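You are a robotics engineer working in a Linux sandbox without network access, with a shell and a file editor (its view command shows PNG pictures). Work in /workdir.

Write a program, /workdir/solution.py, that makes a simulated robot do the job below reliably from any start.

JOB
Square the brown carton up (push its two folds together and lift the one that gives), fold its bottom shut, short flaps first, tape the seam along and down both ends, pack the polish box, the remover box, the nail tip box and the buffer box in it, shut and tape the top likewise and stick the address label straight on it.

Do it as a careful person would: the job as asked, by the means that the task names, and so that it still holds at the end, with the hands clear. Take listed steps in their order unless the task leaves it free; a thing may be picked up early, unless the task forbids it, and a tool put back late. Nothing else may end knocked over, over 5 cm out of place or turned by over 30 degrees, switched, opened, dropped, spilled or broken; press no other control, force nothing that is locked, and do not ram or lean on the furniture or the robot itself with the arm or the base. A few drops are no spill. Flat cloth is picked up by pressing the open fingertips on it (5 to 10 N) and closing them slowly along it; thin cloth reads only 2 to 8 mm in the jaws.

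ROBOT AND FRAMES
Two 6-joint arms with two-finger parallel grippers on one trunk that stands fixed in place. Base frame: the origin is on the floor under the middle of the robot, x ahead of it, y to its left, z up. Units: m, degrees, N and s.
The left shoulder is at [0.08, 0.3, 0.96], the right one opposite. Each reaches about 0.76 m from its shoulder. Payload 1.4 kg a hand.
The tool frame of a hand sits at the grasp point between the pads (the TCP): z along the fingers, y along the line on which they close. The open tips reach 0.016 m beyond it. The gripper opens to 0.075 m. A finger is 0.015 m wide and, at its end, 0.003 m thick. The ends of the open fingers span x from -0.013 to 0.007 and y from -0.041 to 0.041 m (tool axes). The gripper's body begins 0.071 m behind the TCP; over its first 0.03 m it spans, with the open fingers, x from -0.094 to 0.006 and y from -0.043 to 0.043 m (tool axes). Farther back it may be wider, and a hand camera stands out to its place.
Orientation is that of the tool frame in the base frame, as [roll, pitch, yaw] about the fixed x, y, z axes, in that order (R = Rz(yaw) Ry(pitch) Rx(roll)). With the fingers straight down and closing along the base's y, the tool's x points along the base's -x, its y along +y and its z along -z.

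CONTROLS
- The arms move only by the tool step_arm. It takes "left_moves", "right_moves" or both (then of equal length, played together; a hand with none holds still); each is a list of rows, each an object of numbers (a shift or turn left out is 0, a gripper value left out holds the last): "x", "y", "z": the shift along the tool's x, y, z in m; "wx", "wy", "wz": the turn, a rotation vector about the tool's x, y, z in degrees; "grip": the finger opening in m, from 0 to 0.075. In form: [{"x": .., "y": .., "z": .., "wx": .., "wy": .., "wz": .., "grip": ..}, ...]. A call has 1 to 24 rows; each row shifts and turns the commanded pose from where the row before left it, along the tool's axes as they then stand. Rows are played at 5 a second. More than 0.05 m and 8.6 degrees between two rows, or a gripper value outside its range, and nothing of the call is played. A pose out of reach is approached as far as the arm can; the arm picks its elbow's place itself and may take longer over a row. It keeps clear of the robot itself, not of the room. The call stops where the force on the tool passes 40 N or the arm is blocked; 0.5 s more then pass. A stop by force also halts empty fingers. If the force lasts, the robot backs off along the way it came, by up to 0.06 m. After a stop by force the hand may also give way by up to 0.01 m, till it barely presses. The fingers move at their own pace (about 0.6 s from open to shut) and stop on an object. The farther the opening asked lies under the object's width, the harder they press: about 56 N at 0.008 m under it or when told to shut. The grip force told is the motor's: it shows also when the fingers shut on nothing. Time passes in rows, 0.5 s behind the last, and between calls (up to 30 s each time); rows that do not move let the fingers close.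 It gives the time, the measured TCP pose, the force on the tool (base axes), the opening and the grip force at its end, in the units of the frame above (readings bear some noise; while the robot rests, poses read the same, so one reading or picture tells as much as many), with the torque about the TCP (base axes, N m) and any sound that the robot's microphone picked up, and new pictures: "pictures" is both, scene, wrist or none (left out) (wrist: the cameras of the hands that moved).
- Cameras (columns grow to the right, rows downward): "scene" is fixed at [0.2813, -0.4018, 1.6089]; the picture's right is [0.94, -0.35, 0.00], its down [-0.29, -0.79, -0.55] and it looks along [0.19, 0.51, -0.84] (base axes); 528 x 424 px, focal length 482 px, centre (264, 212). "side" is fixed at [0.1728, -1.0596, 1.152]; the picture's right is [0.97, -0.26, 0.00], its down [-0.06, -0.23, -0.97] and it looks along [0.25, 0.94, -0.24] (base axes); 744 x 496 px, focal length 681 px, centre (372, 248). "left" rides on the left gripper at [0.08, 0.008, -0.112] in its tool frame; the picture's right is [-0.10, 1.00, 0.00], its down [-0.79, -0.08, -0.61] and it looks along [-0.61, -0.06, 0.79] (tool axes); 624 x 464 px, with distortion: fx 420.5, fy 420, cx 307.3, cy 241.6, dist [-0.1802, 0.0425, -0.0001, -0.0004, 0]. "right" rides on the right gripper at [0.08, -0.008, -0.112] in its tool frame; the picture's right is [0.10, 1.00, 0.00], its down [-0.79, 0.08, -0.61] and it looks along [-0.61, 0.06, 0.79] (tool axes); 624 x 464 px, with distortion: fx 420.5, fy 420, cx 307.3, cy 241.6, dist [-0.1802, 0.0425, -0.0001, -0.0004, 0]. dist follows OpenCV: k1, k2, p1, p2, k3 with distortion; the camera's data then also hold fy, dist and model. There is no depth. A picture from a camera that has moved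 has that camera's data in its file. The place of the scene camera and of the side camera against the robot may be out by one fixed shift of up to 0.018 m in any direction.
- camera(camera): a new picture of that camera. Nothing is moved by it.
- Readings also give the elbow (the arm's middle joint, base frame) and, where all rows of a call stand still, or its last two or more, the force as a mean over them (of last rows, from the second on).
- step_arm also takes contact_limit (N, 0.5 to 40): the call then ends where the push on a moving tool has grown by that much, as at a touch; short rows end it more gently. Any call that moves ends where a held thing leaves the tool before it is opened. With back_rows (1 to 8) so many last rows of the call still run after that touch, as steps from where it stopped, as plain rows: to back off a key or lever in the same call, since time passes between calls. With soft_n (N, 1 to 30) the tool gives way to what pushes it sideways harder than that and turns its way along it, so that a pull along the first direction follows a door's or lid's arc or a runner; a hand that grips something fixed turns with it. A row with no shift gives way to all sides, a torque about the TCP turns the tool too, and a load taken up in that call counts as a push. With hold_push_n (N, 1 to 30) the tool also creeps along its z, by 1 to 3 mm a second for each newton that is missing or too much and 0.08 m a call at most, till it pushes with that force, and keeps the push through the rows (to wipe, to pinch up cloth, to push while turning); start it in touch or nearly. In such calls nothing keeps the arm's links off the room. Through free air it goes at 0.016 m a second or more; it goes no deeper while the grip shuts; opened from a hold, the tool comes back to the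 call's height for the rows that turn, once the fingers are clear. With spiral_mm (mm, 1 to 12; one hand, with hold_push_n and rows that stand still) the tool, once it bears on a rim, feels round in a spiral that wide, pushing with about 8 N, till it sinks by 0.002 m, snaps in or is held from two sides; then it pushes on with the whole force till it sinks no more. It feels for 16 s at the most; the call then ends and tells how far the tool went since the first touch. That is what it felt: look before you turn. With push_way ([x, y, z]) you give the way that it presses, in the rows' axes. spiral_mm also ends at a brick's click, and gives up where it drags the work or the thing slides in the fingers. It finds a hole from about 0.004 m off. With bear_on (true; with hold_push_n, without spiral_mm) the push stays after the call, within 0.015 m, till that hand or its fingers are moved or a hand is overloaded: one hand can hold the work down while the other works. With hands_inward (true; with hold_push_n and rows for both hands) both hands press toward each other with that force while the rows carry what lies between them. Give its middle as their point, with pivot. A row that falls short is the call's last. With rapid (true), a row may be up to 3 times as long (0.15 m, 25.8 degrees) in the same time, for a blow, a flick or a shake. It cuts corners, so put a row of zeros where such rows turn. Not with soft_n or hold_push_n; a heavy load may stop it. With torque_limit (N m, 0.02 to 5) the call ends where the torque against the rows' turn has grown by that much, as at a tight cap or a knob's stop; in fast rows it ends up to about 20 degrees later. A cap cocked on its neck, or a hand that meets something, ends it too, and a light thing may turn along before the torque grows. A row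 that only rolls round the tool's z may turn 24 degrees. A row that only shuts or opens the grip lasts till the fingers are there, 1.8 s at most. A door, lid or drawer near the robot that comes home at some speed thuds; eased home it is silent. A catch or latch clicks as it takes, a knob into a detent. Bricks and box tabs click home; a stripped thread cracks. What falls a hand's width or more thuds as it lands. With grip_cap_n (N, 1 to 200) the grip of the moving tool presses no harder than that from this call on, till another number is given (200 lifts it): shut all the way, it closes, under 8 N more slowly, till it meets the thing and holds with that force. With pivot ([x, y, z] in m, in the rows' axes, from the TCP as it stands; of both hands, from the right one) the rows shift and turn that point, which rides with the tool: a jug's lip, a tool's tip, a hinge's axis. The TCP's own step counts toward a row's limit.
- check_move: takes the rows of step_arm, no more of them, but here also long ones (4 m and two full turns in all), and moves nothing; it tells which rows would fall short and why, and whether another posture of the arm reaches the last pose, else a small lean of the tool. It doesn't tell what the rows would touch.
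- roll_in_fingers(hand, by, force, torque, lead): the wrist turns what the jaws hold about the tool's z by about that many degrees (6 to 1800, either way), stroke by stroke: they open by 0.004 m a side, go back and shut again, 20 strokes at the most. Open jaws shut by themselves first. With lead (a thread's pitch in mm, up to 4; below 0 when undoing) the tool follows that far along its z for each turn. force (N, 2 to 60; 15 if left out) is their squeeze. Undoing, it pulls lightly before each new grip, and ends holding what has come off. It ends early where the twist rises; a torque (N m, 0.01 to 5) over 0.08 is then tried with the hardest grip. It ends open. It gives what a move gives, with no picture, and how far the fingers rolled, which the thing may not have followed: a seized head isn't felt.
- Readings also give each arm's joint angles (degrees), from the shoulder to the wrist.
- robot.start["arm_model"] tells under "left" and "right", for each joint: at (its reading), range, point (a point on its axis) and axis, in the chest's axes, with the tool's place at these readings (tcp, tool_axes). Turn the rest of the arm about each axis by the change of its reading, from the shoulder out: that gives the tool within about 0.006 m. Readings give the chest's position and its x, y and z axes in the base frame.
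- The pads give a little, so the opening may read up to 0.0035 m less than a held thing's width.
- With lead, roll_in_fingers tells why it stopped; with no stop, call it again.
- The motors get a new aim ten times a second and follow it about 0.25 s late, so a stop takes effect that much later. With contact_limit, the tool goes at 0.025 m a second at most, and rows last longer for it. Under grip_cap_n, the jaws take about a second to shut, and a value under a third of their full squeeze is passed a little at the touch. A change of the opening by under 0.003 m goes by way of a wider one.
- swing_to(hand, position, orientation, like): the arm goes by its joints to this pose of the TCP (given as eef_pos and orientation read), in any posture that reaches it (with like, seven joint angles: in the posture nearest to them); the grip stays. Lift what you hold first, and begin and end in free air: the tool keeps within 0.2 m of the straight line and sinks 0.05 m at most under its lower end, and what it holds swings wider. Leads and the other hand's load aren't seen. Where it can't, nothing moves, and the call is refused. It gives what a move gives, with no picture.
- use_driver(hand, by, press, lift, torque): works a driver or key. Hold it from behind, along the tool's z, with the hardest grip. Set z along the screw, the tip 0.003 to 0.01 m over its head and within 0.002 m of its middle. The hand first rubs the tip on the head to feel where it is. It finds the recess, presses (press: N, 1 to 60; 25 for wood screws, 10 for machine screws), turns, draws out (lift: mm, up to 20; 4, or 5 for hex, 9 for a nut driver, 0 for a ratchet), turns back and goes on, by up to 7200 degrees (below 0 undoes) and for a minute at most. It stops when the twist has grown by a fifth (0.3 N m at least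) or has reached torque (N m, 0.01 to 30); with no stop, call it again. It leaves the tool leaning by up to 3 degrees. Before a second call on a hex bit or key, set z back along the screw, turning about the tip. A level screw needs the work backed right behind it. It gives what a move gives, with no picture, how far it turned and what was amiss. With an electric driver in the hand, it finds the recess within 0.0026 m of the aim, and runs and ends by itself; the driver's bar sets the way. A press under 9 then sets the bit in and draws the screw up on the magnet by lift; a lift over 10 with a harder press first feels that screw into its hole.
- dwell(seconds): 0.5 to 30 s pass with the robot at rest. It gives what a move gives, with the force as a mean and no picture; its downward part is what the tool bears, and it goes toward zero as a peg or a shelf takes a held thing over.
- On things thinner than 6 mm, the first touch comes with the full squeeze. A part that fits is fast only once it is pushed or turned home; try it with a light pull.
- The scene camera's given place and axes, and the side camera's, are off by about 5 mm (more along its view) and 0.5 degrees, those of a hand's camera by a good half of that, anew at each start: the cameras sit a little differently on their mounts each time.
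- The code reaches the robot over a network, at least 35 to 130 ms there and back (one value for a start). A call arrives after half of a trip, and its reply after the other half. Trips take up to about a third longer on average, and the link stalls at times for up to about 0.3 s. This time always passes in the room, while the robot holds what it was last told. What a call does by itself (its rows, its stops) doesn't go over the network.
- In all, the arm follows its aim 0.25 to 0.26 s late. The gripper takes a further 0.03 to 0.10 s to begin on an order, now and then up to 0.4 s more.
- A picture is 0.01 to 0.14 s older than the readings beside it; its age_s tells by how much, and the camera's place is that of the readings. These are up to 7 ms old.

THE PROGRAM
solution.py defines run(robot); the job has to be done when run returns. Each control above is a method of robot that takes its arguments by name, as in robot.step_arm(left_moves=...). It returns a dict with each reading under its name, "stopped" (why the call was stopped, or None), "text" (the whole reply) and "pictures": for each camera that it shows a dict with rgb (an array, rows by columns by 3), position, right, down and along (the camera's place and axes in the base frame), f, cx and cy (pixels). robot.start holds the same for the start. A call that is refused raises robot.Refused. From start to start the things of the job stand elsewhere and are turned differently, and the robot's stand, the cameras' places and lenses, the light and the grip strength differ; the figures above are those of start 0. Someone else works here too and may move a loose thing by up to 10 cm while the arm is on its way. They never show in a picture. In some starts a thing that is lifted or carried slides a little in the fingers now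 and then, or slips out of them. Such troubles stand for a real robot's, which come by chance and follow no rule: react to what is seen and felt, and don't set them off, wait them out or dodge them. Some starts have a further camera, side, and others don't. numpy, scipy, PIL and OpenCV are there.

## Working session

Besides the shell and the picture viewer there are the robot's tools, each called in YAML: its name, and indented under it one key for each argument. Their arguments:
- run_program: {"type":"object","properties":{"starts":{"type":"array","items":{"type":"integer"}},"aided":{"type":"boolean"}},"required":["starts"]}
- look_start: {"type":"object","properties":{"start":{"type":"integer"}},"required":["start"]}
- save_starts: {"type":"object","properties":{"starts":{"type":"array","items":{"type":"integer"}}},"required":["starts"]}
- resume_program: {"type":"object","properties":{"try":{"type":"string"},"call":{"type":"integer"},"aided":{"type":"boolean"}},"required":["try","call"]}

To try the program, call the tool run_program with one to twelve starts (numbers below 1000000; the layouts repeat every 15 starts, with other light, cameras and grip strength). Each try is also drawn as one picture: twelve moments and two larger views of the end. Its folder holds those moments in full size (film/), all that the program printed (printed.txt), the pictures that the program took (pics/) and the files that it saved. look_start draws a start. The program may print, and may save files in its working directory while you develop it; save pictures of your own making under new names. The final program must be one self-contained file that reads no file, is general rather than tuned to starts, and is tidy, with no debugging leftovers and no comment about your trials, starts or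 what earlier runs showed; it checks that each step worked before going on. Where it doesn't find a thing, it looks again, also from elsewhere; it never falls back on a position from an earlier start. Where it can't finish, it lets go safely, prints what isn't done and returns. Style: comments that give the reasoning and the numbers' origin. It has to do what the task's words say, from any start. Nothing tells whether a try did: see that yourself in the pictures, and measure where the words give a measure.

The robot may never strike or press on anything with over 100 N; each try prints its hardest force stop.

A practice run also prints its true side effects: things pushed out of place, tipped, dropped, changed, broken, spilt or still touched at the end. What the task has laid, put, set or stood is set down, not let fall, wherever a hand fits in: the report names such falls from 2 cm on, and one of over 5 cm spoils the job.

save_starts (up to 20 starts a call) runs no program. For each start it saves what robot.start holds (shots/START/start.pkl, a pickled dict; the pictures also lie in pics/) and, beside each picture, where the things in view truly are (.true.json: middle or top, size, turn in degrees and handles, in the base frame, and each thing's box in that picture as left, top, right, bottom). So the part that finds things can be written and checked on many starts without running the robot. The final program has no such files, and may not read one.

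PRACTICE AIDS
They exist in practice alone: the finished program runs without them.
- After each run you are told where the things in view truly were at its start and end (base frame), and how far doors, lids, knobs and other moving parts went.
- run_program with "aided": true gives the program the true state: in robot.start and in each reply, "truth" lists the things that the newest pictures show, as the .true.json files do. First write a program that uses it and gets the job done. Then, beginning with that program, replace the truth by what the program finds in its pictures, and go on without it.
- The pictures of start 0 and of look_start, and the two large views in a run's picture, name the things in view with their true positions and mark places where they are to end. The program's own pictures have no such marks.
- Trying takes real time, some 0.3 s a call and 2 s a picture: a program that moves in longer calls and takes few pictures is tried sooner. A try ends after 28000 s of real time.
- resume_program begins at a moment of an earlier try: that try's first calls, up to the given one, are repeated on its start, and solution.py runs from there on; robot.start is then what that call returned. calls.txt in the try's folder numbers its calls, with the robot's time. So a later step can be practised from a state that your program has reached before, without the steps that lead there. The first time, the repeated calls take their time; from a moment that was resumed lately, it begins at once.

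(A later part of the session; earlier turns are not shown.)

```bash
cd /workdir; wc -l src/*.py; cat src/i_label.py
```

```text
   280 src/a_geometry.py
   155 src/b_arms.py
   312 src/c_vision.py
   388 src/d_bench.py
   385 src/e_square.py
   153 src/f_close.py
   275 src/g_tape.py
   134 src/h_pack.py
   167 src/i_label.py
    44 src/z_run.py
  2293 total

    # ----- labelling

    def plan_taking(self):
        """The hand, heading, roll and dip with which the label is best taken."""
        blocks, feeder = self.blocks("feeder"), Blocks(self.things["feeder"])

        def cost(how):
            hand, heading, _, dip = how  # best held level, by its end, and by the hand on its side of the bench
            return (self.strain(drawing_off(self.places["label"], *how), blocks, feeder, 0.03)
                    + (dip / 30) ** 2 + (heading / 80) ** 2 + 0.7 * (hand == "right"))

        # The fingers' sloping edges must not point into the feeder.
        return min(((hand, heading, roll, dip) for hand in SIDE for roll in (90, -90)
                    for heading in np.linspace(roll / 2, -roll, 19) for dip in range(0, 31, 5)), key=cost)

    def plan_labelling(self, hand, heading, roll, dip):
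        """For a label that is taken so: the carton's best spot, and the label's yaw on it."""
        blocks, (x, y, yaw), plans = self.blocks(), self.carton.values[:3], []
        taking = np.vstack([balls for stance in drawing_off(self.places["label"], hand, heading, roll, dip)
                            for balls in self.shape(hand, posture(hand, stance[hand]), 0.03)])
        for turned in (-90, 0, 90, 180):
            def cost(x, y, yaw, *ways):
                carton = self.carton.at(level(x, y, yaw))
                (place, stance), solid = offering(carton, hand, heading, roll, turned), Blocks(carton.parts())
                stances = [stance | dabbing(OTHER[hand], place, *pin_point(heading), *ways[:2]),
                           {hand: stance[hand] @ pose(-0.04 * UP)}, on_ends(carton.spot, (30, 30, *ways[2:]))]
                return self.crowding(carton) + self.strain(stances, blocks, solid, 0.02) + lack(solid.gap(taking), 0.025)

            easiest = wrap(-60 * SIDE[hand] - turned - heading)  # the hand then points across the bench
            if abs(easiest - yaw) < 95:
                best = search(cost, (x, x - 0.08, x + 0.12), (y, y - 0.2, y + 0.08),
                              (np.clip(yaw, easiest - 25, easiest + 25), easiest - 45, easiest + 45),
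                              (70, -10, 140), (50, 35, 100), (70, 25, 100), (70, 25, 100))
                crosswise = 4 * abs(cos(turned))  # the leaflet shows it lengthwise
                plans += [(cost(*best) + crosswise + 0.3, *best[:3], turned), (cost(x, y, yaw, *best[3:]) + crosswise, x, y, yaw, turned)]
        _, *spot, turned = min(plans)
        return level(*spot), turned

    def slide_to(self, spot):
        """Slide and turn the shut carton between the fingers."""
        def plan():
            first, last = (self.choose(lambda *how: [on_ends(each, how), on_ends(each, how, out=0.02)],
                                       (30, 20, 60), (30, 20, 60), (70, 25, 100), (70, 25, 100))
                           for each in (self.carton.spot, spot))
            return on_ends(self.carton.spot, first, out=0.02, up=0.05), first, last

        first, last = self.approach(plan, both(0.0))
        start, self.carton = self.carton.spot, self.carton.at(spot)
        self.arms.move(on_ends(start, first, out=0.012), on_ends(start, first),
                       *[on_ends(blend(start, spot, share), first + share * (last - first), 6) for share in np.linspace(0, 1, 8)],
                       on_ends(spot, last), on_ends(spot, last, out=0.02), speed=0.04)
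        self.see_carton()

    def see_label(self):
        """The label on its feeder, from two sides and from ever farther off."""
        label = self.places["label"]
        for aside, away in ((25, 0.28), (10, 0.34), (40, 0.4)):
            views = [self.look_at(label[:3, 3], {"left": bearing("left", label[:3, 3]) + s * aside}, 100, away, 26)[0]
                     for s in (-1, 1)]
            if self.find_label(label, views):
                return self.park("left")
        raise Trouble("the label was not found")

    def take_label(self):
        """Pinch the end that sticks out of the feeder, from its front or its side, and draw the label off.

        The carton is first set to suit that hold. Gives the arguments of offering.
        """
        arms = self.arms
        for _ in range(4):
            self.park(*SIDE)
            self.see_label()
            hand, heading, roll, _ = how = self.plan_taking()
            spot, turned = self.plan_labelling(*how)
            for _ in range(3):
                if not self.stands_at(spot):
                    self.slide_to(spot)
            before, at, drawn = drawing_off(self.places["label"], *how)
            self.park(OTHER[hand])
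            self.travel(before, {hand: 0.03})
            found, match = self.refine(self.eyes.views("scene"), "white", [LABEL], self.places["label"])
            if match < 0.4 or distance(found, self.places["label"]) < 0.02:
                break
        arms.move(at, speed=0.04, rest=1)
        arms.shut(hand)
        arms.move(drawn, speed=0.03)
        arms.load[hand] = apply(inv(label_hold(heading, 0, roll)), LABEL), 0.0, TIP
        self.taken_from |= at
        return hand, heading, roll, turned

    def label_off(self, hand, place, above=0.0):
        """The label's pose in the frame of its place, as a hand sees it together with the carton; None if it isn't there.

        Held above the carton, it droops by an unknown angle.
        """
        view, = self.look_at(place[:3, 3], {hand: bearing(hand, place[:3, 3])}, 105, 0.3, 26)
        on_rim, droop = inv(self.carton.rim) @ place, 12 * bool(above)

        def label(x):
            return [apply(level(*x[:3], place[2, 3] + above) @ pose(axes=spin((*x[3:], 0))), LABEL)]

        clear = view.clear
        view.clear = clear * view.draw(self.carton.parts())  # the table beside it is white too
        fit = Fit([view], "white", label, [*place[:2, 3], yaw_of(place), 0, 0], (0.02, 0.02, 15, droop, droop))
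        view.clear = clear
        view.hide(label(fit.values), 0.004)
        self.see_carton([view], shift=0.01)
        return inv(self.carton.rim @ on_rim) @ level(*fit.values[:3], place[2, 3]) if fit.match > 0.4 else None

    def line_up(self, hand, *how):
        """Hold the label just over its place and correct the hand until the label is seen to lie straight.

        Gives the stance that lays its far edge down, or None if the fingers are empty.
        """
        error = pose()

        def offered(off):
            place, stance = offering(self.carton, hand, *how, off)
            return {hand: place @ inv(error) @ inv(place) @ stance[hand]}

        self.travel(offered(0.04))
        for _ in range(5):
            self.arms.move(offered(0.014), speed=0.04, rest=2)
            place = offering(self.carton, hand, *how)[0]
            off = self.label_off(OTHER[hand], place, 0.019)
            if off is None:
                return None
            if distance(place, offering(self.carton, hand, *how)[0]) < 0.005:  # else it is the carton that has moved
                error = error @ off
                if abs(yaw_of(off)) < 1 and distance(off, pose()) < 0.005:
                    break
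        return offered(0.0)

    def stick_label(self):
        """One hand pins the label down while the other draws out from under it, then presses it on."""
        arms = self.arms
        for _ in range(3):
            hand, heading, *_ = how = self.take_label()
            down = self.line_up(*how)
            if down:
                break
            del arms.load[hand]
        else:
            raise Trouble("the label is not in the fingers")
        other, place, point = OTHER[hand], offering(self.carton, *how)[0], pin_point(heading)
        way = self.choose(lambda *way: [down | dabbing(other, place, *point, *way)], (70, -10, 140), (50, 35, 100), opening=0.02)

        def dab(x, y, force=0.0, off=0.0):
            return dabbing(other, place, x, y, *way, force, off)

        self.travel(dab(*point, off=0.035), {other: 0.02})  # a little apart, so that the label can't swivel
        arms.move(down, speed=0.02, rest=2)
        arms.move(dab(*point, off=0.002), dab(*point, 2), speed=0.03, rest=1)
        arms.move(grip={hand: 0.006}, rest=3)
        arms.move(dab(*point, 5), rest=1)
        arms.move({hand: down[hand] @ pose(-0.04 * UP)}, speed=0.02)
        del arms.load[hand]
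        self.park(hand)
        for x, y in ((0, 0), (-0.032, -0.008), (-0.032, 0.008), (0.032, 0.008), (0.032, -0.008)):
            arms.move({other: shifted(arms.at(other), 0.012 * UP)}, dab(x, y, off=0.012), dab(x, y), dab(x, y, 10),
                      speed=0.04, rest=2)
        arms.move({other: shifted(arms.at(other), 0.04 * UP)})
        off = self.label_off(other, place)
        if off is None or abs(yaw_of(off)) > 5:
            raise Trouble("the label is not seen straight on the carton")
```

```bash
cd /workdir; cat src/c_vision.py
```

```text
# ---------------------------------------------------------------------------------------------
# Seeing. Things are told by colour and placed by fitting a model's outline to that colour.
# ---------------------------------------------------------------------------------------------

# Hue, its half range, and the saturations between which a pixel comes to count, once white is white.
COLOURS = {"pink": (-12, 21, 0.1, 0.22), "red": (4, 13, 0.25, 0.55), "yellow": (54, 9, 0.35, 0.55),
           "green": (134, 28, 0.08, 0.2), "teal": (181, 15, 0.3, 0.55), "purple": (270, 26, 0.12, 0.34),
           "card": (36, 10, 0.14, 0.34), "tape": (33, 7, 0.45, 0.6)}
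EYE = vec(0.08, 0.0, -0.112)  # a hand's camera in its tool frame


def ramp(value, start, end):
    return np.clip((value - start) / (end - start), 0, 1)


def white_in(rgb):
    """The colour of the bright, nearly grey pixels: table and walls."""
    pixels = cv2.blur(rgb, (5, 5)).reshape(-1, 3)[::5].astype(float)
    pale = pixels[(pixels.max(axis=1) < 250) & (pixels.min(axis=1) > 0.6 * pixels.max(axis=1))]
    return np.median(pale[pale.sum(axis=1) >= np.percentile(pale.sum(axis=1), 70)], axis=0)


class View:
    """An undistorted picture, its camera's pose T, and which of its pixels the robot leaves clear."""

    def __init__(self, picture, T, white):
        self.T = T
        self.focal = vec(picture["f"], picture.get("fy", picture["f"]))
        self.centre = vec(picture["cx"], picture["cy"])
        lens = np.vstack([np.column_stack([np.diag(self.focal), self.centre]), UP])
        self.rgb = cv2.undistort(np.asarray(picture["rgb"]), lens, vec(*picture.get("dist", [0] * 5)))
        even = cv2.GaussianBlur(np.float32(self.rgb / white), (0, 0), 0.8)
        self.hue, self.saturation, self.value = cv2.split(cv2.cvtColor(even, cv2.COLOR_RGB2HSV))
        self.clear = np.ones_like(self.value)

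    def pixels(self, points):
        local = apply(inv(self.T), points)
        return local[..., :2] / np.maximum(local[..., 2:], 0.005) * self.focal + self.centre

    def sample(self, image, points):
        """The image's values at a grid of points; 0 outside the picture."""
        return cv2.remap(image, np.float32(self.pixels(points)), None, cv2.INTER_LINEAR)

    def draw(self, parts, corner=(0, 0), zoom=1.0, size=None):
        """The silhouette of convex parts, in the whole picture or in a zoomed window on it."""
        canvas = np.zeros(size[::-1] if size else self.value.shape, np.uint8)
        for part in parts:
            outline = np.int32(np.round((self.pixels(part) - corner) * zoom * 16))
            cv2.fillConvexPoly(canvas, cv2.convexHull(outline), 1, cv2.LINE_8, 4)
        return np.float32(canvas)

    def hide(self, parts, margin):
        """Leave out the pixels that show these parts, or anything within a margin of them."""
        rim = drum(0, 0, 1, 0, 0)[::4] @ self.T[:3, :3].T
        self.clear *= 1 - self.draw([(part[:, None] + room * rim).reshape(-1, 3)
                                     for part, room in zip(parts, np.broadcast_to(margin, len(parts)))
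                                     if apply(inv(self.T), part)[:, 2].max() > 0.02])

    def tint(self, name):
        hue, spread, faint, full = COLOURS[name]
        return ramp(np.abs(wrap(self.hue - hue)), spread + 2, spread - 2) * ramp(self.saturation, faint, full) * (self.value > 0.1)

    def patch(self, has):
        """The convex hull of the largest cluster of pixels."""
        solid = cv2.morphologyEx(np.uint8(has * self.clear > 0.5), cv2.MORPH_OPEN, np.ones((2, 2)))
        _, clusters = cv2.connectedComponents(cv2.dilate(solid, np.ones((9, 9))))
        points = cv2.findNonZero(solid * (clusters == np.bincount(clusters.ravel(), solid.ravel()).argmax()))
        return 0 * has if points is None else cv2.fillConvexPoly(0 * has, cv2.convexHull(points), 1)

    def colour(self, name):
        """For each pixel, how much it has a colour, and how much it counts."""
        if name == "white":  # the label, whose print is closed over
            paper = ramp(self.value, 0.45, 0.7) * ramp(self.saturation, 0.24, 0.16)
            return self.filled(paper * self.clear), self.clear
        if name == "green":  # the board, with all that stands on it
            return self.patch(sum(self.tint(each) for each in (name, *(box[0] for box in BOXES.values())))), self.clear
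        has = self.tint(name)
        if name not in ("card", "tape"):
            return (has if name == "red" else self.filled(has)), self.clear
        # Shaded card grows yellower as it grows richer; tape and the gun's board stay redder.
        cardlike = ramp(self.hue - 16 * self.saturation, 23.5, 25.5)
        if name == "tape":
            return has * (1 - cardlike), self.clear
        taped = has * (1 - cardlike) * (self.saturation > 0.55)
        dark = (self.value < 0.33) & (cv2.blur(has * cardlike, (9, 9)) < 0.8)  # may well be in front of it
        return has * cardlike, self.clear * (1 - cv2.dilate(np.uint8(dark), np.ones((3, 3)))) * (1 - taped)

    @staticmethod
    def filled(has):
        """The same patches without the holes that print leaves in them."""
        solid = cv2.morphologyEx(np.uint8(has > 0.5), cv2.MORPH_CLOSE, np.ones((5, 5)))
        outlines = cv2.findContours(solid, cv2.RETR_EXTERNAL, cv2.CHAIN_APPROX_SIMPLE)[0]
        return np.maximum(has, cv2.erode(cv2.drawContours(solid, outlines, -1, 1, -1), np.ones((3, 3))))


def locate(views, colour, size, near, reach, yaws):
    """The level rectangle of a size that best shows a colour within reach of a point, or None."""
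    colours = [view.colour(colour) for view in views]
    cell = max(min(size) / 12, reach / 70)
    steps = np.arange(-reach - max(size), reach + max(size), cell)
    grid = np.stack([*np.meshgrid(steps, steps), np.zeros((len(steps),) * 2)], axis=2)
    best, most = None, 0.25  # what is seen to match must outweigh what doesn't by this share
    for yaw in yaws:
        points = apply(level(near[0], near[1], yaw, near[2]), grid)
        votes = sum(view.sample((2 * has - 1) * counts, points) for view, (has, counts) in zip(views, colours))
        voters = sum(view.sample(counts, points) for view, (_, counts) in zip(views, colours))
        score = cv2.blur(votes / np.maximum(voters, 1), (round(size[0] / cell), round(size[1] / cell)))
        score = cv2.GaussianBlur(score, (0, 0), 1) * (np.linalg.norm(grid, axis=2) < reach)
        if score.max() > most:
            x, y, z = points.reshape(-1, 3)[score.argmax()]
            best, most = level(x, y, yaw, z), score.max()
    return best


def fingertip_in(views, expected):
    """The direction in which a hand's camera sees the top of its dark, shut fingers, over a changing ground."""
    view = views[-1]
    left, top = np.int32(view.pixels(expected)) - 35
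    patch = np.median([each.value[top:top + 70, left:left + 70] for each in views], axis=0)
    dark = cv2.connectedComponents(np.uint8(patch < (np.median(patch[0]) + patch.min()) / 2))[1]
    rows, columns = np.nonzero(dark == dark[-1, patch[-1].argmin()])
    return (vec(left + columns[rows < rows.min() + 3].mean(), top + rows.min() - 0.5) - view.centre) / view.focal


class Window:
    """The part of a view round a model, scaled so that the model is about 220 pixels across."""

    def __init__(self, view, colour, parts):
        pixels = np.clip(view.pixels(np.vstack(parts)), 0, view.value.shape[::-1])
        extent = np.ptp(pixels, axis=0)
        self.view, self.zoom = view, min(220 / max(extent.max(), 1), 3.0)
        self.corner = pixels.min(axis=0) - 50 / self.zoom
        self.size = tuple(int(n) // 12 * 12 for n in extent * self.zoom + 110)
        cut = self.zoom * np.column_stack([np.eye(2), -self.corner])
        self.has, self.counts = (cv2.warpAffine(image, cut, self.size) for image in view.colour(colour))

    def draw(self, parts):
        return self.view.draw(parts, self.corner, self.zoom, self.size)

    def misfit(self, parts, blur):
        """The blurred difference, weighted so that 30 pixels of outline are one measurement."""
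        shrink = blur // 2
        small = cv2.resize(self.counts * (self.draw(parts) - self.has), None,
                           fx=1 / shrink, fy=1 / shrink, interpolation=cv2.INTER_AREA)
        return cv2.GaussianBlur(small, (0, 0), blur / shrink).ravel() * shrink / math.sqrt(4 * blur)


class Fit:
    """The values for which model(values), a list of convex parts, best covers a colour.

    Gauss-Newton on silhouettes from blurred to sharp; spread is how far each value may be from its
    guess. match is 1 where the colour ends just at the outline and 0 where it has nothing to do with it.
    """

    def __init__(self, views, colour, model, guess, spread):
        guess = np.asarray(guess, float)
        free = np.diag(np.asarray(spread, float))[np.asarray(spread) > 0]
        x = np.zeros(len(free))
        for blur in (24, 12, 6, 4, 2):
            if blur > 6:
                windows = [Window(view, colour, model(guess + x @ free)) for view in views]
            for _ in range(3):
                values = guess + x @ free
                parts = model(values)
                size = np.ptp(np.vstack(parts), axis=0).max()
                slopes = []
                for way in free:  # differences over a step that moves the model by about half the blur
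                    moved = 100 * np.abs(np.vstack(model(values + way / 100)) - np.vstack(parts)).max()
                    step = (blur + 2) * size / 500 / moved
                    ahead, behind = model(values + step * way), model(values - step * way)
                    slopes.append(np.concatenate([window.misfit(ahead, blur) - window.misfit(behind, blur)
                                                  for window in windows]) / (2 * step))
                slopes = np.array(slopes)
                information = slopes @ slopes.T + np.eye(len(x))
                misfit = np.concatenate([window.misfit(parts, blur) for window in windows])
                x -= np.linalg.solve(information, slopes @ misfit + x)
        self.values = guess + x @ free
        self.covariance = free.T @ np.linalg.inv(information) @ free
        bands = np.zeros((2, 2))  # coloured and counted pixels just inside and just outside the outline
        for window in windows:
            shape = window.draw(model(self.values))
            for sums, change in zip(bands, (cv2.erode, cv2.dilate)):
                band = np.abs(change(shape, np.ones((11, 11))) - change(shape, np.ones((25, 25)))) * window.counts
                sums += (band * window.has).sum(), band.sum()
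        inside, outside = bands[:, 0] / np.maximum(bands[:, 1], 300)
        self.match = inside - outside


class Eyes:
    """Takes views with the cameras' poses corrected and the arms masked out."""

    def __init__(self, robot, arms):
        self.robot, self.arms = robot, arms
        pictures = robot.start["pictures"]
        self.white = {camera: white_in(np.asarray(picture["rgb"])) for camera, picture in pictures.items()}
        self.fixed = [camera for camera in pictures if camera not in SIDE]
        self.mount = {}  # a hand camera's pose in its tool frame, a fixed one's in the base frame
        for camera, picture in pictures.items():
            axes = np.column_stack([picture["right"], picture["down"], picture["along"]])
            T = pose(picture["position"], Rotation.from_matrix(axes).as_matrix())
            self.mount[camera] = inv(arms.read(camera)) @ T if camera in SIDE else T

    def view(self, camera):
        arms = self.arms
        T = arms.at(camera) @ self.mount[camera] if camera in SIDE else self.mount[camera]
        view = View(self.robot.camera(camera=camera)["pictures"][camera], T, self.white[camera])
        for hand in SIDE:
            view.hide(hand_parts(arms.at(hand), arms.opening(hand)), 0.003 if hand == camera else 0.01)
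            if hand != camera:
                balls = arm_balls(hand, arms.joints(hand))
                view.hide(balls[:, None, :3], balls[:, 3] + 0.015)
        return view

    def views(self, *cameras):
        return [self.view(camera) for camera in cameras]


# ---------------------------------------------------------------------------------------------
# The things of the job, with their measured sizes.
# ---------------------------------------------------------------------------------------------

LENGTH, WIDTH, HEIGHT = 0.21, 0.15, 0.096  # the carton, between its creases
FLAP, CARD = 0.075, 0.0035
END, BROAD = LENGTH / 2 + CARD, WIDTH / 2 + CARD  # from its middle to the outside of its walls
NEAR, LEFT, FAR, RIGHT = range(4)
BOARD = TABLE + 0.006  # top of the two work boards
GREEN_BOARD = cuboid(-0.17, 0.17, -0.115, 0.115, -0.006, 0.006)
BOXES = {"polish box": ("pink", (0.098, 0.05, 0.034)), "remover box": ("teal", (0.096, 0.038, 0.038)),
         "nail tip box": ("purple", (0.078, 0.048, 0.022)), "buffer box": ("yellow", (0.076, 0.05, 0.027))}

# The label's frame is at its middle, with x from its free end into the feeder that it lies on.
LABEL = cuboid(-0.045, 0.045, -0.03, 0.03, 0.0, 0.0005)
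FEEDER = cuboid(-0.021, 0.097, -0.06, 0.06, -0.075, 0.0)
LABEL_ON_BOARD = vec(0.068, -0.019, 0.081)

# The gun lies on its side. Its frame is in the middle of its handle, x toward the roller, z up.
HANDLE = cuboid(-0.06, 0.06, -0.011, 0.011, -0.017, 0.017)
HUB = drum(0.142, 0.029, 0.036, 0.024, 0.027)
ROLL = drum(0.142, 0.029, 0.052, -0.024, 0.024)
ROLLER, ROLLER_RADIUS = vec(0.235, -0.032, 0.0), 0.012
LEAD = np.vstack([drum(*ROLLER[:2], ROLLER_RADIUS, -0.024, 0.024), ROLL[4:6]])  # tape from roll to roller
GRASP = vec(-0.006, 0.0, 0.008)  # where the pads hold it, and what it swivels about
HANG = 63  # the slope down to which its own weight turns it in a light grip
GUN_HALF = 0.029  # half its thickness
NOSE = ROLLER + (ROLLER_RADIUS, 0, -GUN_HALF)  # what stays on the board when the handle is lifted
GUN_POINTS = np.vstack([HANDLE, ROLL, drum(*ROLLER[:2], ROLLER_RADIUS, -GUN_HALF, GUN_HALF)[::3],
                        [(x, -0.2 * x, -GUN_HALF) for x in (0.07, 0.11, 0.15, 0.19)]])
GUN_WEIGHT, GUN_MIDDLE = 4.7, vec(0.11, 0.015, 0.0)
GUN_BOARD = cuboid(-0.06, 0.28, -0.068, 0.092, -GUN_HALF - 0.05, -GUN_HALF)


def box_shape(name):
    """A box's corners, from its middle."""
    return cuboid(-0.5, 0.5, -0.5, 0.5, -0.5, 0.5) * BOXES[name][1]


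class Carton:
    """The carton's place and shape.

    Its frame is at its middle, with y along its length and z toward its upper flaps. When it lies,
    those point toward the robot. corner is the angle between its walls: 90 when it is square.
    Flaps are listed near, left, far, right; at 0 they are open in line with their walls, at 90 shut.
    """

    def __init__(self, x, y, yaw, corner, *flaps, lying=False):
        self.values = vec(x, y, yaw, corner, *(flaps or [0] * 8))
        self.lying, self.corner = lying, corner
        self.upper, self.lower = self.values[4:8], self.values[8:]
        self.spot = level(x, y, yaw)
        if lying:
            self.frame = self.spot @ pose((0, 0, CARD + WIDTH / 2 * sin(corner)), turn(Y, -90))
        else:  # on its lower flaps if they are open
            self.frame = self.spot @ pose((0, 0, HEIGHT / 2 + (CARD if min(self.lower) > 60 else FLAP)))
        self.rim = self.frame @ pose((0, 0, HEIGHT / 2))

    def at(self, spot):
        return Carton(*spot[:2, 3], yaw_of(spot), *self.values[3:], lying=self.lying)

    def tipped(self):
        """The carton after a quarter turn away from the robot."""
        flaps = self.values[4:] if self.lying else self.values[4:][[6, 5, 4, 7, 2, 1, 0, 3]]
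        return Carton(*self.values[:3], 90, *flaps, lying=not self.lying)

    def with_flaps(self, near, left, far, right):
        return Carton(*self.values[:3], 90, near, left, far, right, *self.lower)

    def wall(self, side):
        """A pose in the middle of a wall's inner face, with x outward; half the wall's length and height."""
        across = WIDTH / 2 * vec(sin(self.corner), -cos(self.corner), 0)
        middle, outward = ((-across, 180), (Y * LENGTH / 2, self.corner),
                           (across, 0), (-Y * LENGTH / 2, self.corner + 180))[side]
        # The short flaps hinge one thickness lower, to lie under the long ones.
        half, high = (WIDTH / 2, HEIGHT / 2 - CARD) if side % 2 else (LENGTH / 2, HEIGHT / 2)
        return self.frame @ pose(middle, turn(UP, outward)), half, high

    def flap(self, side, angle=None):
        """A pose in the middle of an upper flap's crease, with x outward and z along the flap."""
        wall, _, high = self.wall(side)
        return wall @ pose((0, 0, high), turn(Y, -(self.upper[side] if angle is None else angle)))

    def parts(self):
        """Its four walls and eight flaps as cuboids."""
        parts = []
        for side in range(4):
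            wall, half, high = self.wall(side)
            parts.append(apply(wall, cuboid(0, CARD, -half, half, -high, high)))
            for s, angle in ((1, self.upper[side]), (-1, self.lower[side])):
                hinge = wall @ pose((0, 0, s * high), turn(Y, -s * angle))
                parts.append(apply(hinge, cuboid(0, CARD, 0.002 - half, half - 0.002, 0, s * FLAP)))
        return parts
```

```bash
cd /workdir; cat src/d_bench.py
```

```text
# ---------------------------------------------------------------------------------------------
# The bench: where everything is, and how the hands get about among it.
# ---------------------------------------------------------------------------------------------

def lack(value, wanted):
    """The cost of a margin that is less than wanted."""
    return 3 * max(0.0, 1 - value / wanted) ** 2


def leaning(lean, dip):
    """Tool axes with the fingers' flat sides facing left and right, the wrist leant to the left."""
    return turn(X, -lean) @ hand_axes(0, dip)


def both(value):
    return dict.fromkeys(SIDE, value)


def wall_on_top(carton, views):
    """Whether the carton's top shows the pale colour of card in full light, not the rich one of its shaded inside."""
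    corners = np.vstack(carton.parts())
    middle = vec(*(corners.min(axis=0) + corners.max(axis=0))[:2] / 2, corners[:, 2].max())
    grid = middle + [[(x, y, 0) for x in np.linspace(-0.05, 0.05, 15)] for y in np.linspace(-0.06, 0.06, 15)]
    seen = np.concatenate([view.sample(view.saturation, grid)[view.sample(view.clear, grid) > 0.9] for view in views])
    return np.sum(np.abs(seen - 0.42) < 0.12) > 0.68 * len(seen)


class Bench:
    def __init__(self, robot):
        self.arms = Arms(robot)
        self.eyes = Eyes(robot, self.arms)
        self.things = {"stand": STAND}  # cuboids to keep clear of, by name
        self.places = {}  # poses of the gun, the label and the boxes
        self.taken_from = {}  # by hand: its pose when it took the box or the label that it holds
        self.hold = None  # the right hand's pose in the gun's frame
        self.carton = None
        self.edge = None  # x of the table's front edge

    # ----- planning

    def blocks(self, *but):
        return Blocks([part for name, parts in self.things.items() if name not in but for part in parts])

    def shape(self, hand, q, opening):
        """Balls round the fingers with what they hold, and round the rest of the arm."""
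        T = chain(hand, q)[0]
        *fingers, body = hand_parts(T, opening)
        if hand in self.arms.load:
            fingers.append(apply(T, self.arms.load[hand][0]))
        return balls_of(np.vstack(fingers)), np.vstack([balls_of(body), arm_balls(hand, q)])

    def strain(self, stances, blocks, carton=None, opening=0.0):
        """How near the worst stance comes to joint limits and collisions; fingers may touch the carton."""
        costs = []
        for stance in stances:
            cost, shapes = 0.0, []
            for hand, T in stance.items():
                q = joints_for(hand, T)
                fingers, arm = self.shape(hand, np.clip(q, LOWEST, HIGHEST), opening)
                shapes.append(np.vstack([fingers, arm]))
                # A wrist at its stop only tilts the hand a little, so it is allowed more.
                cost += sum(lack(room, 14) for room in np.minimum(q - LOWEST, HIGHEST - q) + (0, 0, 6, 4, 7, 4))
                cost += lack(blocks.gap(fingers), 0.01) + lack(blocks.gap(arm), 0.02)
                cost += lack((arm[:, 2] - arm[:, 3]).min() - TABLE, 0.02)
                cost += lack(carton.gap(arm), 0.012) if carton else 0.0
            costs.append(cost + (lack(apart(*shapes), 0.04) if len(shapes) == 2 else 0.0))
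        return max(costs)

    def choose(self, stances, *ranges, opening=0.0):
        """The parameters, within ranges of (preferred, low, high), that make stances(...) easiest."""
        blocks, carton = self.blocks(), Blocks(self.carton.parts())
        how = search(lambda *how: self.strain(stances(*how), blocks, carton, opening), *ranges)
        if self.strain(stances(*how), blocks, carton, opening) > 30:
            raise Trouble("the hands can't get at the work")
        return how

    def crowding(self, carton, overhang=0.03):
        """How near the carton comes to other things, and what it stands on to the table's edge."""
        overhang = 0.03 + FLAP if carton.lying else overhang * (min(carton.lower) > 60)  # none on open flaps
        corners = np.array(carton.parts())
        points = np.vstack([corners + share * (corners[:, np.arange(8) ^ 2] - corners) for share in (0, 0.33)])
        points = points.reshape(-1, 3)
        return (lack(self.blocks().gap(balls_of(points)), 0.018)
                + lack(points[:, 0].min() + overhang - self.edge, 0.035))

    def travel(self, goal, grip=None):
        """Take hands through free air; after a stop, once more by a new route and slowly."""
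        try:
            self.follow(self.route_to(goal), grip or {}, 0.24)
        except Slip:
            raise
        except Trouble:
            self.follow(self.route_to(goal), grip or {}, 0.08)
        self.arms.settle(goal)

    def follow(self, stances, grip, speed):
        """The fingers open or shut halfway, where they are farthest from everything."""
        half = len(stances) // 2 * any(abs(self.arms.opening(hand) - opening) > 0.002 for hand, opening in grip.items())
        self.arms.move(*stances[:half], speed=speed)
        self.arms.move(*stances[half:], speed=speed, rest=2, grip=grip)

    def route_to(self, goal):
        """Stances along the shortest clear one of some routes, each of them straight in the joints."""
        arms = self.arms
        blocks = Blocks(sum(self.things.values(), [cuboid(0.15, 2, -2, 2, 0, TABLE)])
                        + (self.carton.parts() if self.carton else []))

        def joints(hand, T, lift):
            return posture(hand, shifted(T, lift * UP))

        def route(rise, drop, by_park=False):
            stops = [[joints(hand, arms.at(hand), 0), joints(hand, arms.at(hand), rise), *[PARKED] * by_park,
                      joints(hand, T, drop), joints(hand, T, 0)] for hand, T in goal.items()]
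            stops = np.array(stops).transpose(1, 0, 2)
            return np.vstack([stops[:1]] + [np.linspace(a, b, math.ceil(np.abs(b - a).max() / 6) + 1)[1:]
                                            for a, b in zip(stops, stops[1:])])

        def risk(way):
            gaps = []
            for angles in way:
                q = {hand: arms.joints(hand) for hand in SIDE} | dict(zip(goal, angles))
                shapes = {hand: np.vstack(self.shape(hand, q[hand], arms.opening(hand))) for hand in SIDE}
                gaps.append([blocks.gap(shapes[hand]) for hand in goal] + [apart(*shapes.values())])
            gaps, steps = np.array(gaps), 0.004 * np.arange(len(way))[:, None]
            # Near its ends a route can be no clearer than they are.
            wanted = np.minimum(0.035, np.minimum(gaps[0] + steps, gaps[-1] + steps[::-1]))
            return np.maximum(wanted - gaps - 0.004, 0).max() + 0.0003 * len(way)

        lifts = (0.0, 0.06, 0.14, 0.24)
        way = min([route(rise, drop) for rise in lifts for drop in lifts] + [route(0.1, 0.1, True)], key=risk)
        return [{hand: chain(hand, q)[0] for hand, q in zip(goal, angles)} for angles in way[1:]]

    def park(self, *hands):
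        self.travel({hand: chain(hand, PARKED)[0] for hand in hands})

    def back_off(self):
        """After a mishap: empty hands let go of the card and draw back; a loaded one rises."""
        arms = self.arms
        arms.move({hand: arms.at(hand) for hand in SIDE}, rest=3,
                  grip={hand: min(arms.opening(hand) + 0.022, 0.075) for hand in SIDE
                        if hand not in arms.load and arms.opening(hand) > 0.0012})
        drawn = {hand: arms.at(hand) @ pose(-0.055 * UP * (hand not in arms.load)) for hand in SIDE}
        arms.move(drawn, {hand: shifted(T, 0.03 * UP) for hand, T in drawn.items()})

    def look_at(self, target, headings, dip=82, away=0.36, gaze=30, opening=0.075):
        """Aim the cameras of the hands named in headings at a point, and take their views.

        gaze is the line of sight's angle to the fingers; beyond 32 degrees they are in its way.
        """
        blocks, stance = self.blocks(), {hand: self.arms.at(hand) for hand in SIDE if hand not in headings}
        carton = Blocks(self.carton.parts())
        for hand, wish in headings.items():
            aside = 0.03 * SIDE[hand] * Y * (len(headings) - 1)  # two hands each keep to their side

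            def aimed(heading, pitch, roll, far):
                axes = hand_axes(heading, pitch, roll)
                return {hand: tip_pose(target + aside - far * axes @ (-sin(gaze), 0, cos(gaze)), axes, EYE)}

            def cost(*how):
                sight = balls_of(np.linspace(apply(aimed(*how)[hand], EYE), target, 6)[1:4], 0.03)
                return self.strain([stance | aimed(*how)], blocks, carton, 0.075) + lack(blocks.gap(sight), 0.05)

            stance |= aimed(*search(cost, (wish, wish - 40, wish + 40), (dip, dip - 40, dip + 30), (0, -30, 30),
                                    (away, away - 0.06, away + 0.1)))
        self.travel({hand: stance[hand] for hand in headings}, dict.fromkeys(headings, opening))
        return self.eyes.views(*headings)

    # ----- finding things

    def find_flat_carton(self):
        """Roughly, anywhere on the table: by the fixed cameras, else by the hands' from two places."""
        for swing in (None, 25, 50):
            if swing:
                self.travel({hand: chain(hand, PARKED + vec(swing, 0, 0, 0, 0, 0))[0] for hand in SIDE})
            views = self.eyes.views(*(SIDE if swing else self.eyes.fixed))
            spot = locate(views, "card", (HEIGHT + 2 * FLAP, LENGTH + WIDTH), (0.4, 0, TABLE), 0.4,
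                          range(-60, 61, 4))
            if spot is not None:
                self.carton = Carton(*spot[:2, 3], yaw_of(spot), 2, lying=True)
                return self.fit_carton(views)
        raise Trouble("the flat carton was not found")

    def find_wall(self, views):
        """The wall at the table's left end, by the line of shadow along its foot."""
        ys, depth = np.arange(0.4, 0.62, 0.004), 0.0
        grid = [[(x, y, TABLE) for x in np.arange(0.25, 0.85, 0.005)] for y in ys]
        for view in views:
            plain = view.clear * (view.value > 0.3) * (view.saturation < 0.2)
            bright = np.where(view.sample(plain, grid) > 0.99, view.sample(view.value, grid), np.nan)
            depth += np.nansum(np.clip(bright[:-8] + bright[8:] - 2 * bright[4:-4], -0.1, 0.1), axis=1)
        self.things["wall"] = [cuboid(-1, 2, ys[4 + depth.argmax()], 2, 0, 2)]

    def fit_carton(self, views, corner=0, flaps=0, shift=0.03):
        """Bring self.carton up to date; the arguments tell how unsure its shape is. Gives the match."""
        old = self.carton
        legs = 5 * (not old.lying and min(old.lower) < 60)  # it sways when it stands on open flaps
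        fit = Fit(views, "card", lambda values: Carton(*values, lying=old.lying).parts(), old.values,
                  [shift, shift, 300 * shift, corner, *np.broadcast_to(flaps, 4), legs, 0, legs, 0])
        if fit.match > 0.6:
            self.carton = Carton(*fit.values, lying=old.lying)
        return fit.match

    def carton_views(self):
        yaw = yaw_of(self.carton.spot)
        middle = np.vstack(self.carton.parts()).mean(axis=0)
        views = self.look_at(middle, {hand: yaw - 55 * s for hand, s in SIDE.items() if hand not in self.arms.load}, away=0.4)
        return views + self.eyes.views("scene")

    def see_carton(self, views=None, or_else=(), **unsure):
        """Fit the carton in the given views or in new ones; if it isn't where it was, seek it.

        or_else lists other states that it may be in.
        """
        if views and self.fit_carton(views, **unsure) > 0.8:
            return
        states = [self.carton, *or_else]
        for attempt in range(4):
            views, found = self.carton_views(), []
            for state in states:
                size = np.ptp(apply(inv(state.spot), np.vstack(state.parts())), axis=0)[:2]
                spot = locate(views, "card", size, state.frame[:3, 3], 0.3,
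                              yaw_of(state.spot) + np.arange(-45, 46, 5)) if attempt == 1 else None
                self.carton = state if spot is None else state.at(spot)
                found.append((self.fit_carton(views, **unsure), self.carton))
            # Lying and standing, it has nearly the same outline.
            match, self.carton = max(found, key=lambda fit: fit[0] + 0.3 * (fit[1].lying == wall_on_top(fit[1], views)))
            if match > 0.8 - 0.03 * attempt and attempt != 1:
                return
            if attempt:
                states = [state.at(self.carton.spot) for state in states]
        raise Trouble("the carton does not look as it should")

    def sighting(self, view, spread):
        """The flat carton's pose in a camera's frame, and the Fit that gave it."""
        spot, parts = self.carton.spot, self.carton.at(level(0, 0, 0)).parts()
        view.clear *= cv2.erode(np.uint8(view.value > 0.42), np.ones((5, 5)))  # its dark cut edges can't be told from shade

        def placed(x):
            return spot @ pose(x[:3], spin(x[3:]))

        fit = Fit([view], "card", lambda x: [apply(placed(x), part - TABLE * UP) for part in parts], np.zeros(6), spread)
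        return inv(view.T) @ placed(fit.values), fit

    def calibrate(self):
        """Find the joints' offsets and the cameras' mounts that make all views of the flat carton agree."""
        arms, eyes, shots, tips = self.arms, self.eyes, [], {}
        middle = self.carton.spot[:3, 3]
        for hand, s in SIDE.items():
            views = []
            for heading, dip in ((70, 100), (45, 62), (0, 105), (-10, 58), (-50, 68), (-70, 100)):
                views += self.look_at(middle, {hand: bearing(hand, middle) + s * heading}, dip, opening=0.0)
                shots.append((hand, arms.joints(hand), views[-1]))
            tips[hand] = fingertip_in(views, apply(arms.at(hand), APEX))
            self.park(hand)
        # How far the joints (degrees) and a camera's mount (m, degrees) are commonly off.
        usual = vec(0.4, 0.4, 0.5, 2.5, 1.6, 2.6, 0.003, 0.003, 0.003, 0.3, 0.3, 0.3)

        def corrected(x):
            return {hand: (error[:6], eyes.mount[hand] @ pose(error[6:9], spin(error[9:])))
                    for hand, error in zip(SIDE, x[3:].reshape(2, -1) * usual)}

        def camera(hand, q, better):
            offset, mount = better[hand]
            return shifted(chain(hand, q + offset)[0] @ mount, misplacement(hand, offset))

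        def misfit(x, sights):
            spot, better, terms = level(*x[:3]), corrected(x), []
            for hand, q, seen, weight in sights:
                found = camera(hand, q, better) @ seen
                terms.append(weight @ [*apply(inv(spot), found[:3, 3]), *twist(spot, found)])
            for hand, (_, mount) in better.items():  # the fingertip is seen to within 0.003 radians
                apex = apply(inv(mount), APEX)
                terms.append((apex[:2] / apex[2] - tips[hand]) / 0.003)
            return np.concatenate([x[3:]] + [term / (1 + term @ term / 12) ** 0.35 for term in terms])  # strays count less

        x = vec(*self.carton.values[:3], *np.zeros(2 * len(usual)))
        for _ in range(2):  # a sighting leans toward its guess, so they are all made again from better ones
            sights = []
            for hand, q, view in shots:
                view.T = camera(hand, q, corrected(x))
                seen, fit = self.sighting(view, [0.04] * 3 + [6] * 3)
                if fit.match > 0.75:  # beside the fit's own error, play in the joints: 1 mm, 0.2 degrees
                    noise = 0.3 * fit.covariance + np.diag([0.001] * 3 + [0.2] * 3) ** 2
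                    sights.append((hand, q, seen, np.linalg.cholesky(np.linalg.inv(noise)).T))
            x = least_squares(misfit, x, x_scale="jac", args=(sights,)).x
            self.carton = self.carton.at(level(*x[:3]))
        return self.carton.spot, corrected(x)

    def survey(self):
        """Calibrate on the flat carton, again if it was moved meanwhile, and find everything else."""
        self.arms.move(grip=both(0.0), rest=1)
        self.park(*SIDE)
        self.find_wall(self.eyes.views("scene"))
        self.find_flat_carton()
        for _ in range(3):
            before = self.carton.spot
            spot, better = self.calibrate()
            self.find_flat_carton()
            if distance(before, self.carton.spot) < 0.005:
                break
        self.carton = self.carton.at(spot)
        for hand, (offset, mount) in better.items():
            self.arms.correct(hand, offset)
            self.eyes.mount[hand] = mount
        views = self.eyes.views(*self.eyes.fixed)
        for camera, view in zip(self.eyes.fixed, views):
            seen, fit = self.sighting(view, [0.015] * 3 + [0.5, 0.5, 1])
            if fit.match > 0.6:
                view.T = self.eyes.mount[camera] = spot @ inv(seen)
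        # The boxes are for the left hand and the gun for the right: seek each on that side.
        self.find_board(views, spot[:3, 3] + 0.37 * Y)
        self.find_gun(spot[:3, 3] + (-0.05, -0.3, 0), 0.3)
        # The gun's board lies 0.03 from the table's edge; the leaflet stands 0.38 or more behind
        # that edge, 0.27 high and leaning back.
        self.edge = self.things["gun board"][0][:, 0].mean() - 0.2
        foot = pose((self.edge + 0.385, spot[1, 3], TABLE), turn(Y, 15))
        self.things["leaflet"] = [apply(foot, cuboid(0, 0.1, -0.28, 0.22, -0.05, 0.28))]

    def seek(self, hand, colour, parts, near, reach, views=(), match=0.6):
        """The level pose of a thing whose first part is a cuboid round its origin, at the height of near.

        It is sought in the given views, then in that hand's from one place after another.
        """
        size = np.ptp(parts[0], axis=0)[:2]
        for heading, aside in ((None, 0), (0, 0), (-45, 0), (45, 0), (20, 0.15), (-20, -0.15), (10, 0)):
            if heading is not None:
                views = self.look_at(near + aside * Y, {hand: bearing(hand, near) + heading}, 100, 0.4, 22)
            spot = locate(views, colour, size, near, reach, range(-90, 90, 5)) if views else None
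            if spot is not None:
                spot, quality = max((self.refine(views, colour, parts, spot @ level(0, 0, end, 0))
                                     for end in (0, 180)[:len(parts)]), key=lambda found: found[1])
                if quality > match:
                    return spot
                near = spot[:3, 3]
        raise Trouble(f"nothing {colour} of the right size was found")

    @staticmethod
    def refine(views, colour, parts, spot):
        """The level pose near spot at which the parts best cover a colour, and how well all of them show."""
        def placed(x):
            return level(*x, spot[2, 3])

        fit = Fit(views, colour, lambda x: [apply(placed(x), part) for part in parts],
                  [*spot[:2, 3], yaw_of(spot)], (0.02, 0.02, 15))
        spot = placed(fit.values)
        seen = min(max(view.sample(view.clear, apply(spot, part)[None]).mean() for view in views) for part in parts)
        return spot, fit.match * min(1.0, 0.1 + 1.5 * seen)

    def find_board(self, views, near):
        """The green board, and on it the four boxes and the label's feeder."""
        board, views = self.seek("left", "green", [GREEN_BOARD], near, 0.3, views[:1], 0), []
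        for heading in (-35, 35):
            views += self.look_at(board[:3, 3], {"left": heading}, 105, 0.44, 26)
            board = self.seek("left", "green", [GREEN_BOARD], board[:3, 3], 0.15, views, 0)
        self.find_wall(views + self.eyes.views("scene"))
        for name in BOXES:
            self.find_box(name, board[:3, 3], 0.3, views)
        if np.median([apply(inv(board), self.places[name][:3, 3])[0] for name in BOXES]) > 0:
            board = board @ level(0, 0, 180, 0)  # the feeder is on the half without the boxes
        self.things["green board"] = [apply(board, GREEN_BOARD)]
        self.find_label(board @ pose(LABEL_ON_BOARD), views)

    def find_box(self, name, near, reach, views=(), hand="left"):
        colour, (_, _, height) = BOXES[name]
        board = Blocks(self.things.get("green board", [cuboid(-2, 2, -2, 2, 0, 1)]))
        floor = BOARD if board.gap(balls_of([(*near[:2], TABLE)])) < 0 else TABLE
        self.places[name] = self.seek(hand, colour, [box_shape(name)], vec(*near[:2], floor + height / 2), reach, views)
        self.things[name] = [apply(self.places[name], box_shape(name))]

    def find_label(self, spot, views):
        """Seek the label round a pose, which stands if it isn't seen; tells whether it was."""
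        for view in views:  # only the board and the dark feeder set it off; the table is white too
            view.clear *= view.patch(view.colour("green")[0] + (view.value < 0.25))
        rough = locate(views, "white", np.ptp(LABEL, axis=0)[:2], spot[:3, 3], 0.12, yaw_of(spot) + np.arange(-40, 41, 5))
        found, match = self.refine(views, "white", [LABEL], spot if rough is None else rough)
        self.places["label"] = found if match > 0.6 else spot
        self.things["feeder"] = [apply(self.places["label"], FEEDER)]
        return match > 0.6

    def find_gun(self, near, reach, views=()):
        """By its red parts: the handle and the hub of the roll."""
        gun = self.places["gun"] = self.seek("right", "red", [HANDLE, HUB], vec(*near[:2], BOARD + GUN_HALF), reach, views)
        self.things.setdefault("gun board", [apply(gun, GUN_BOARD)])
        self.things["gun"] = [apply(gun, part) for part in (
            HANDLE, cuboid(0.09, 0.194, -0.023, 0.081, -GUN_HALF, GUN_HALF),
            cuboid(0.19, 0.25, -0.045, 0.03, -GUN_HALF, GUN_HALF))]
```

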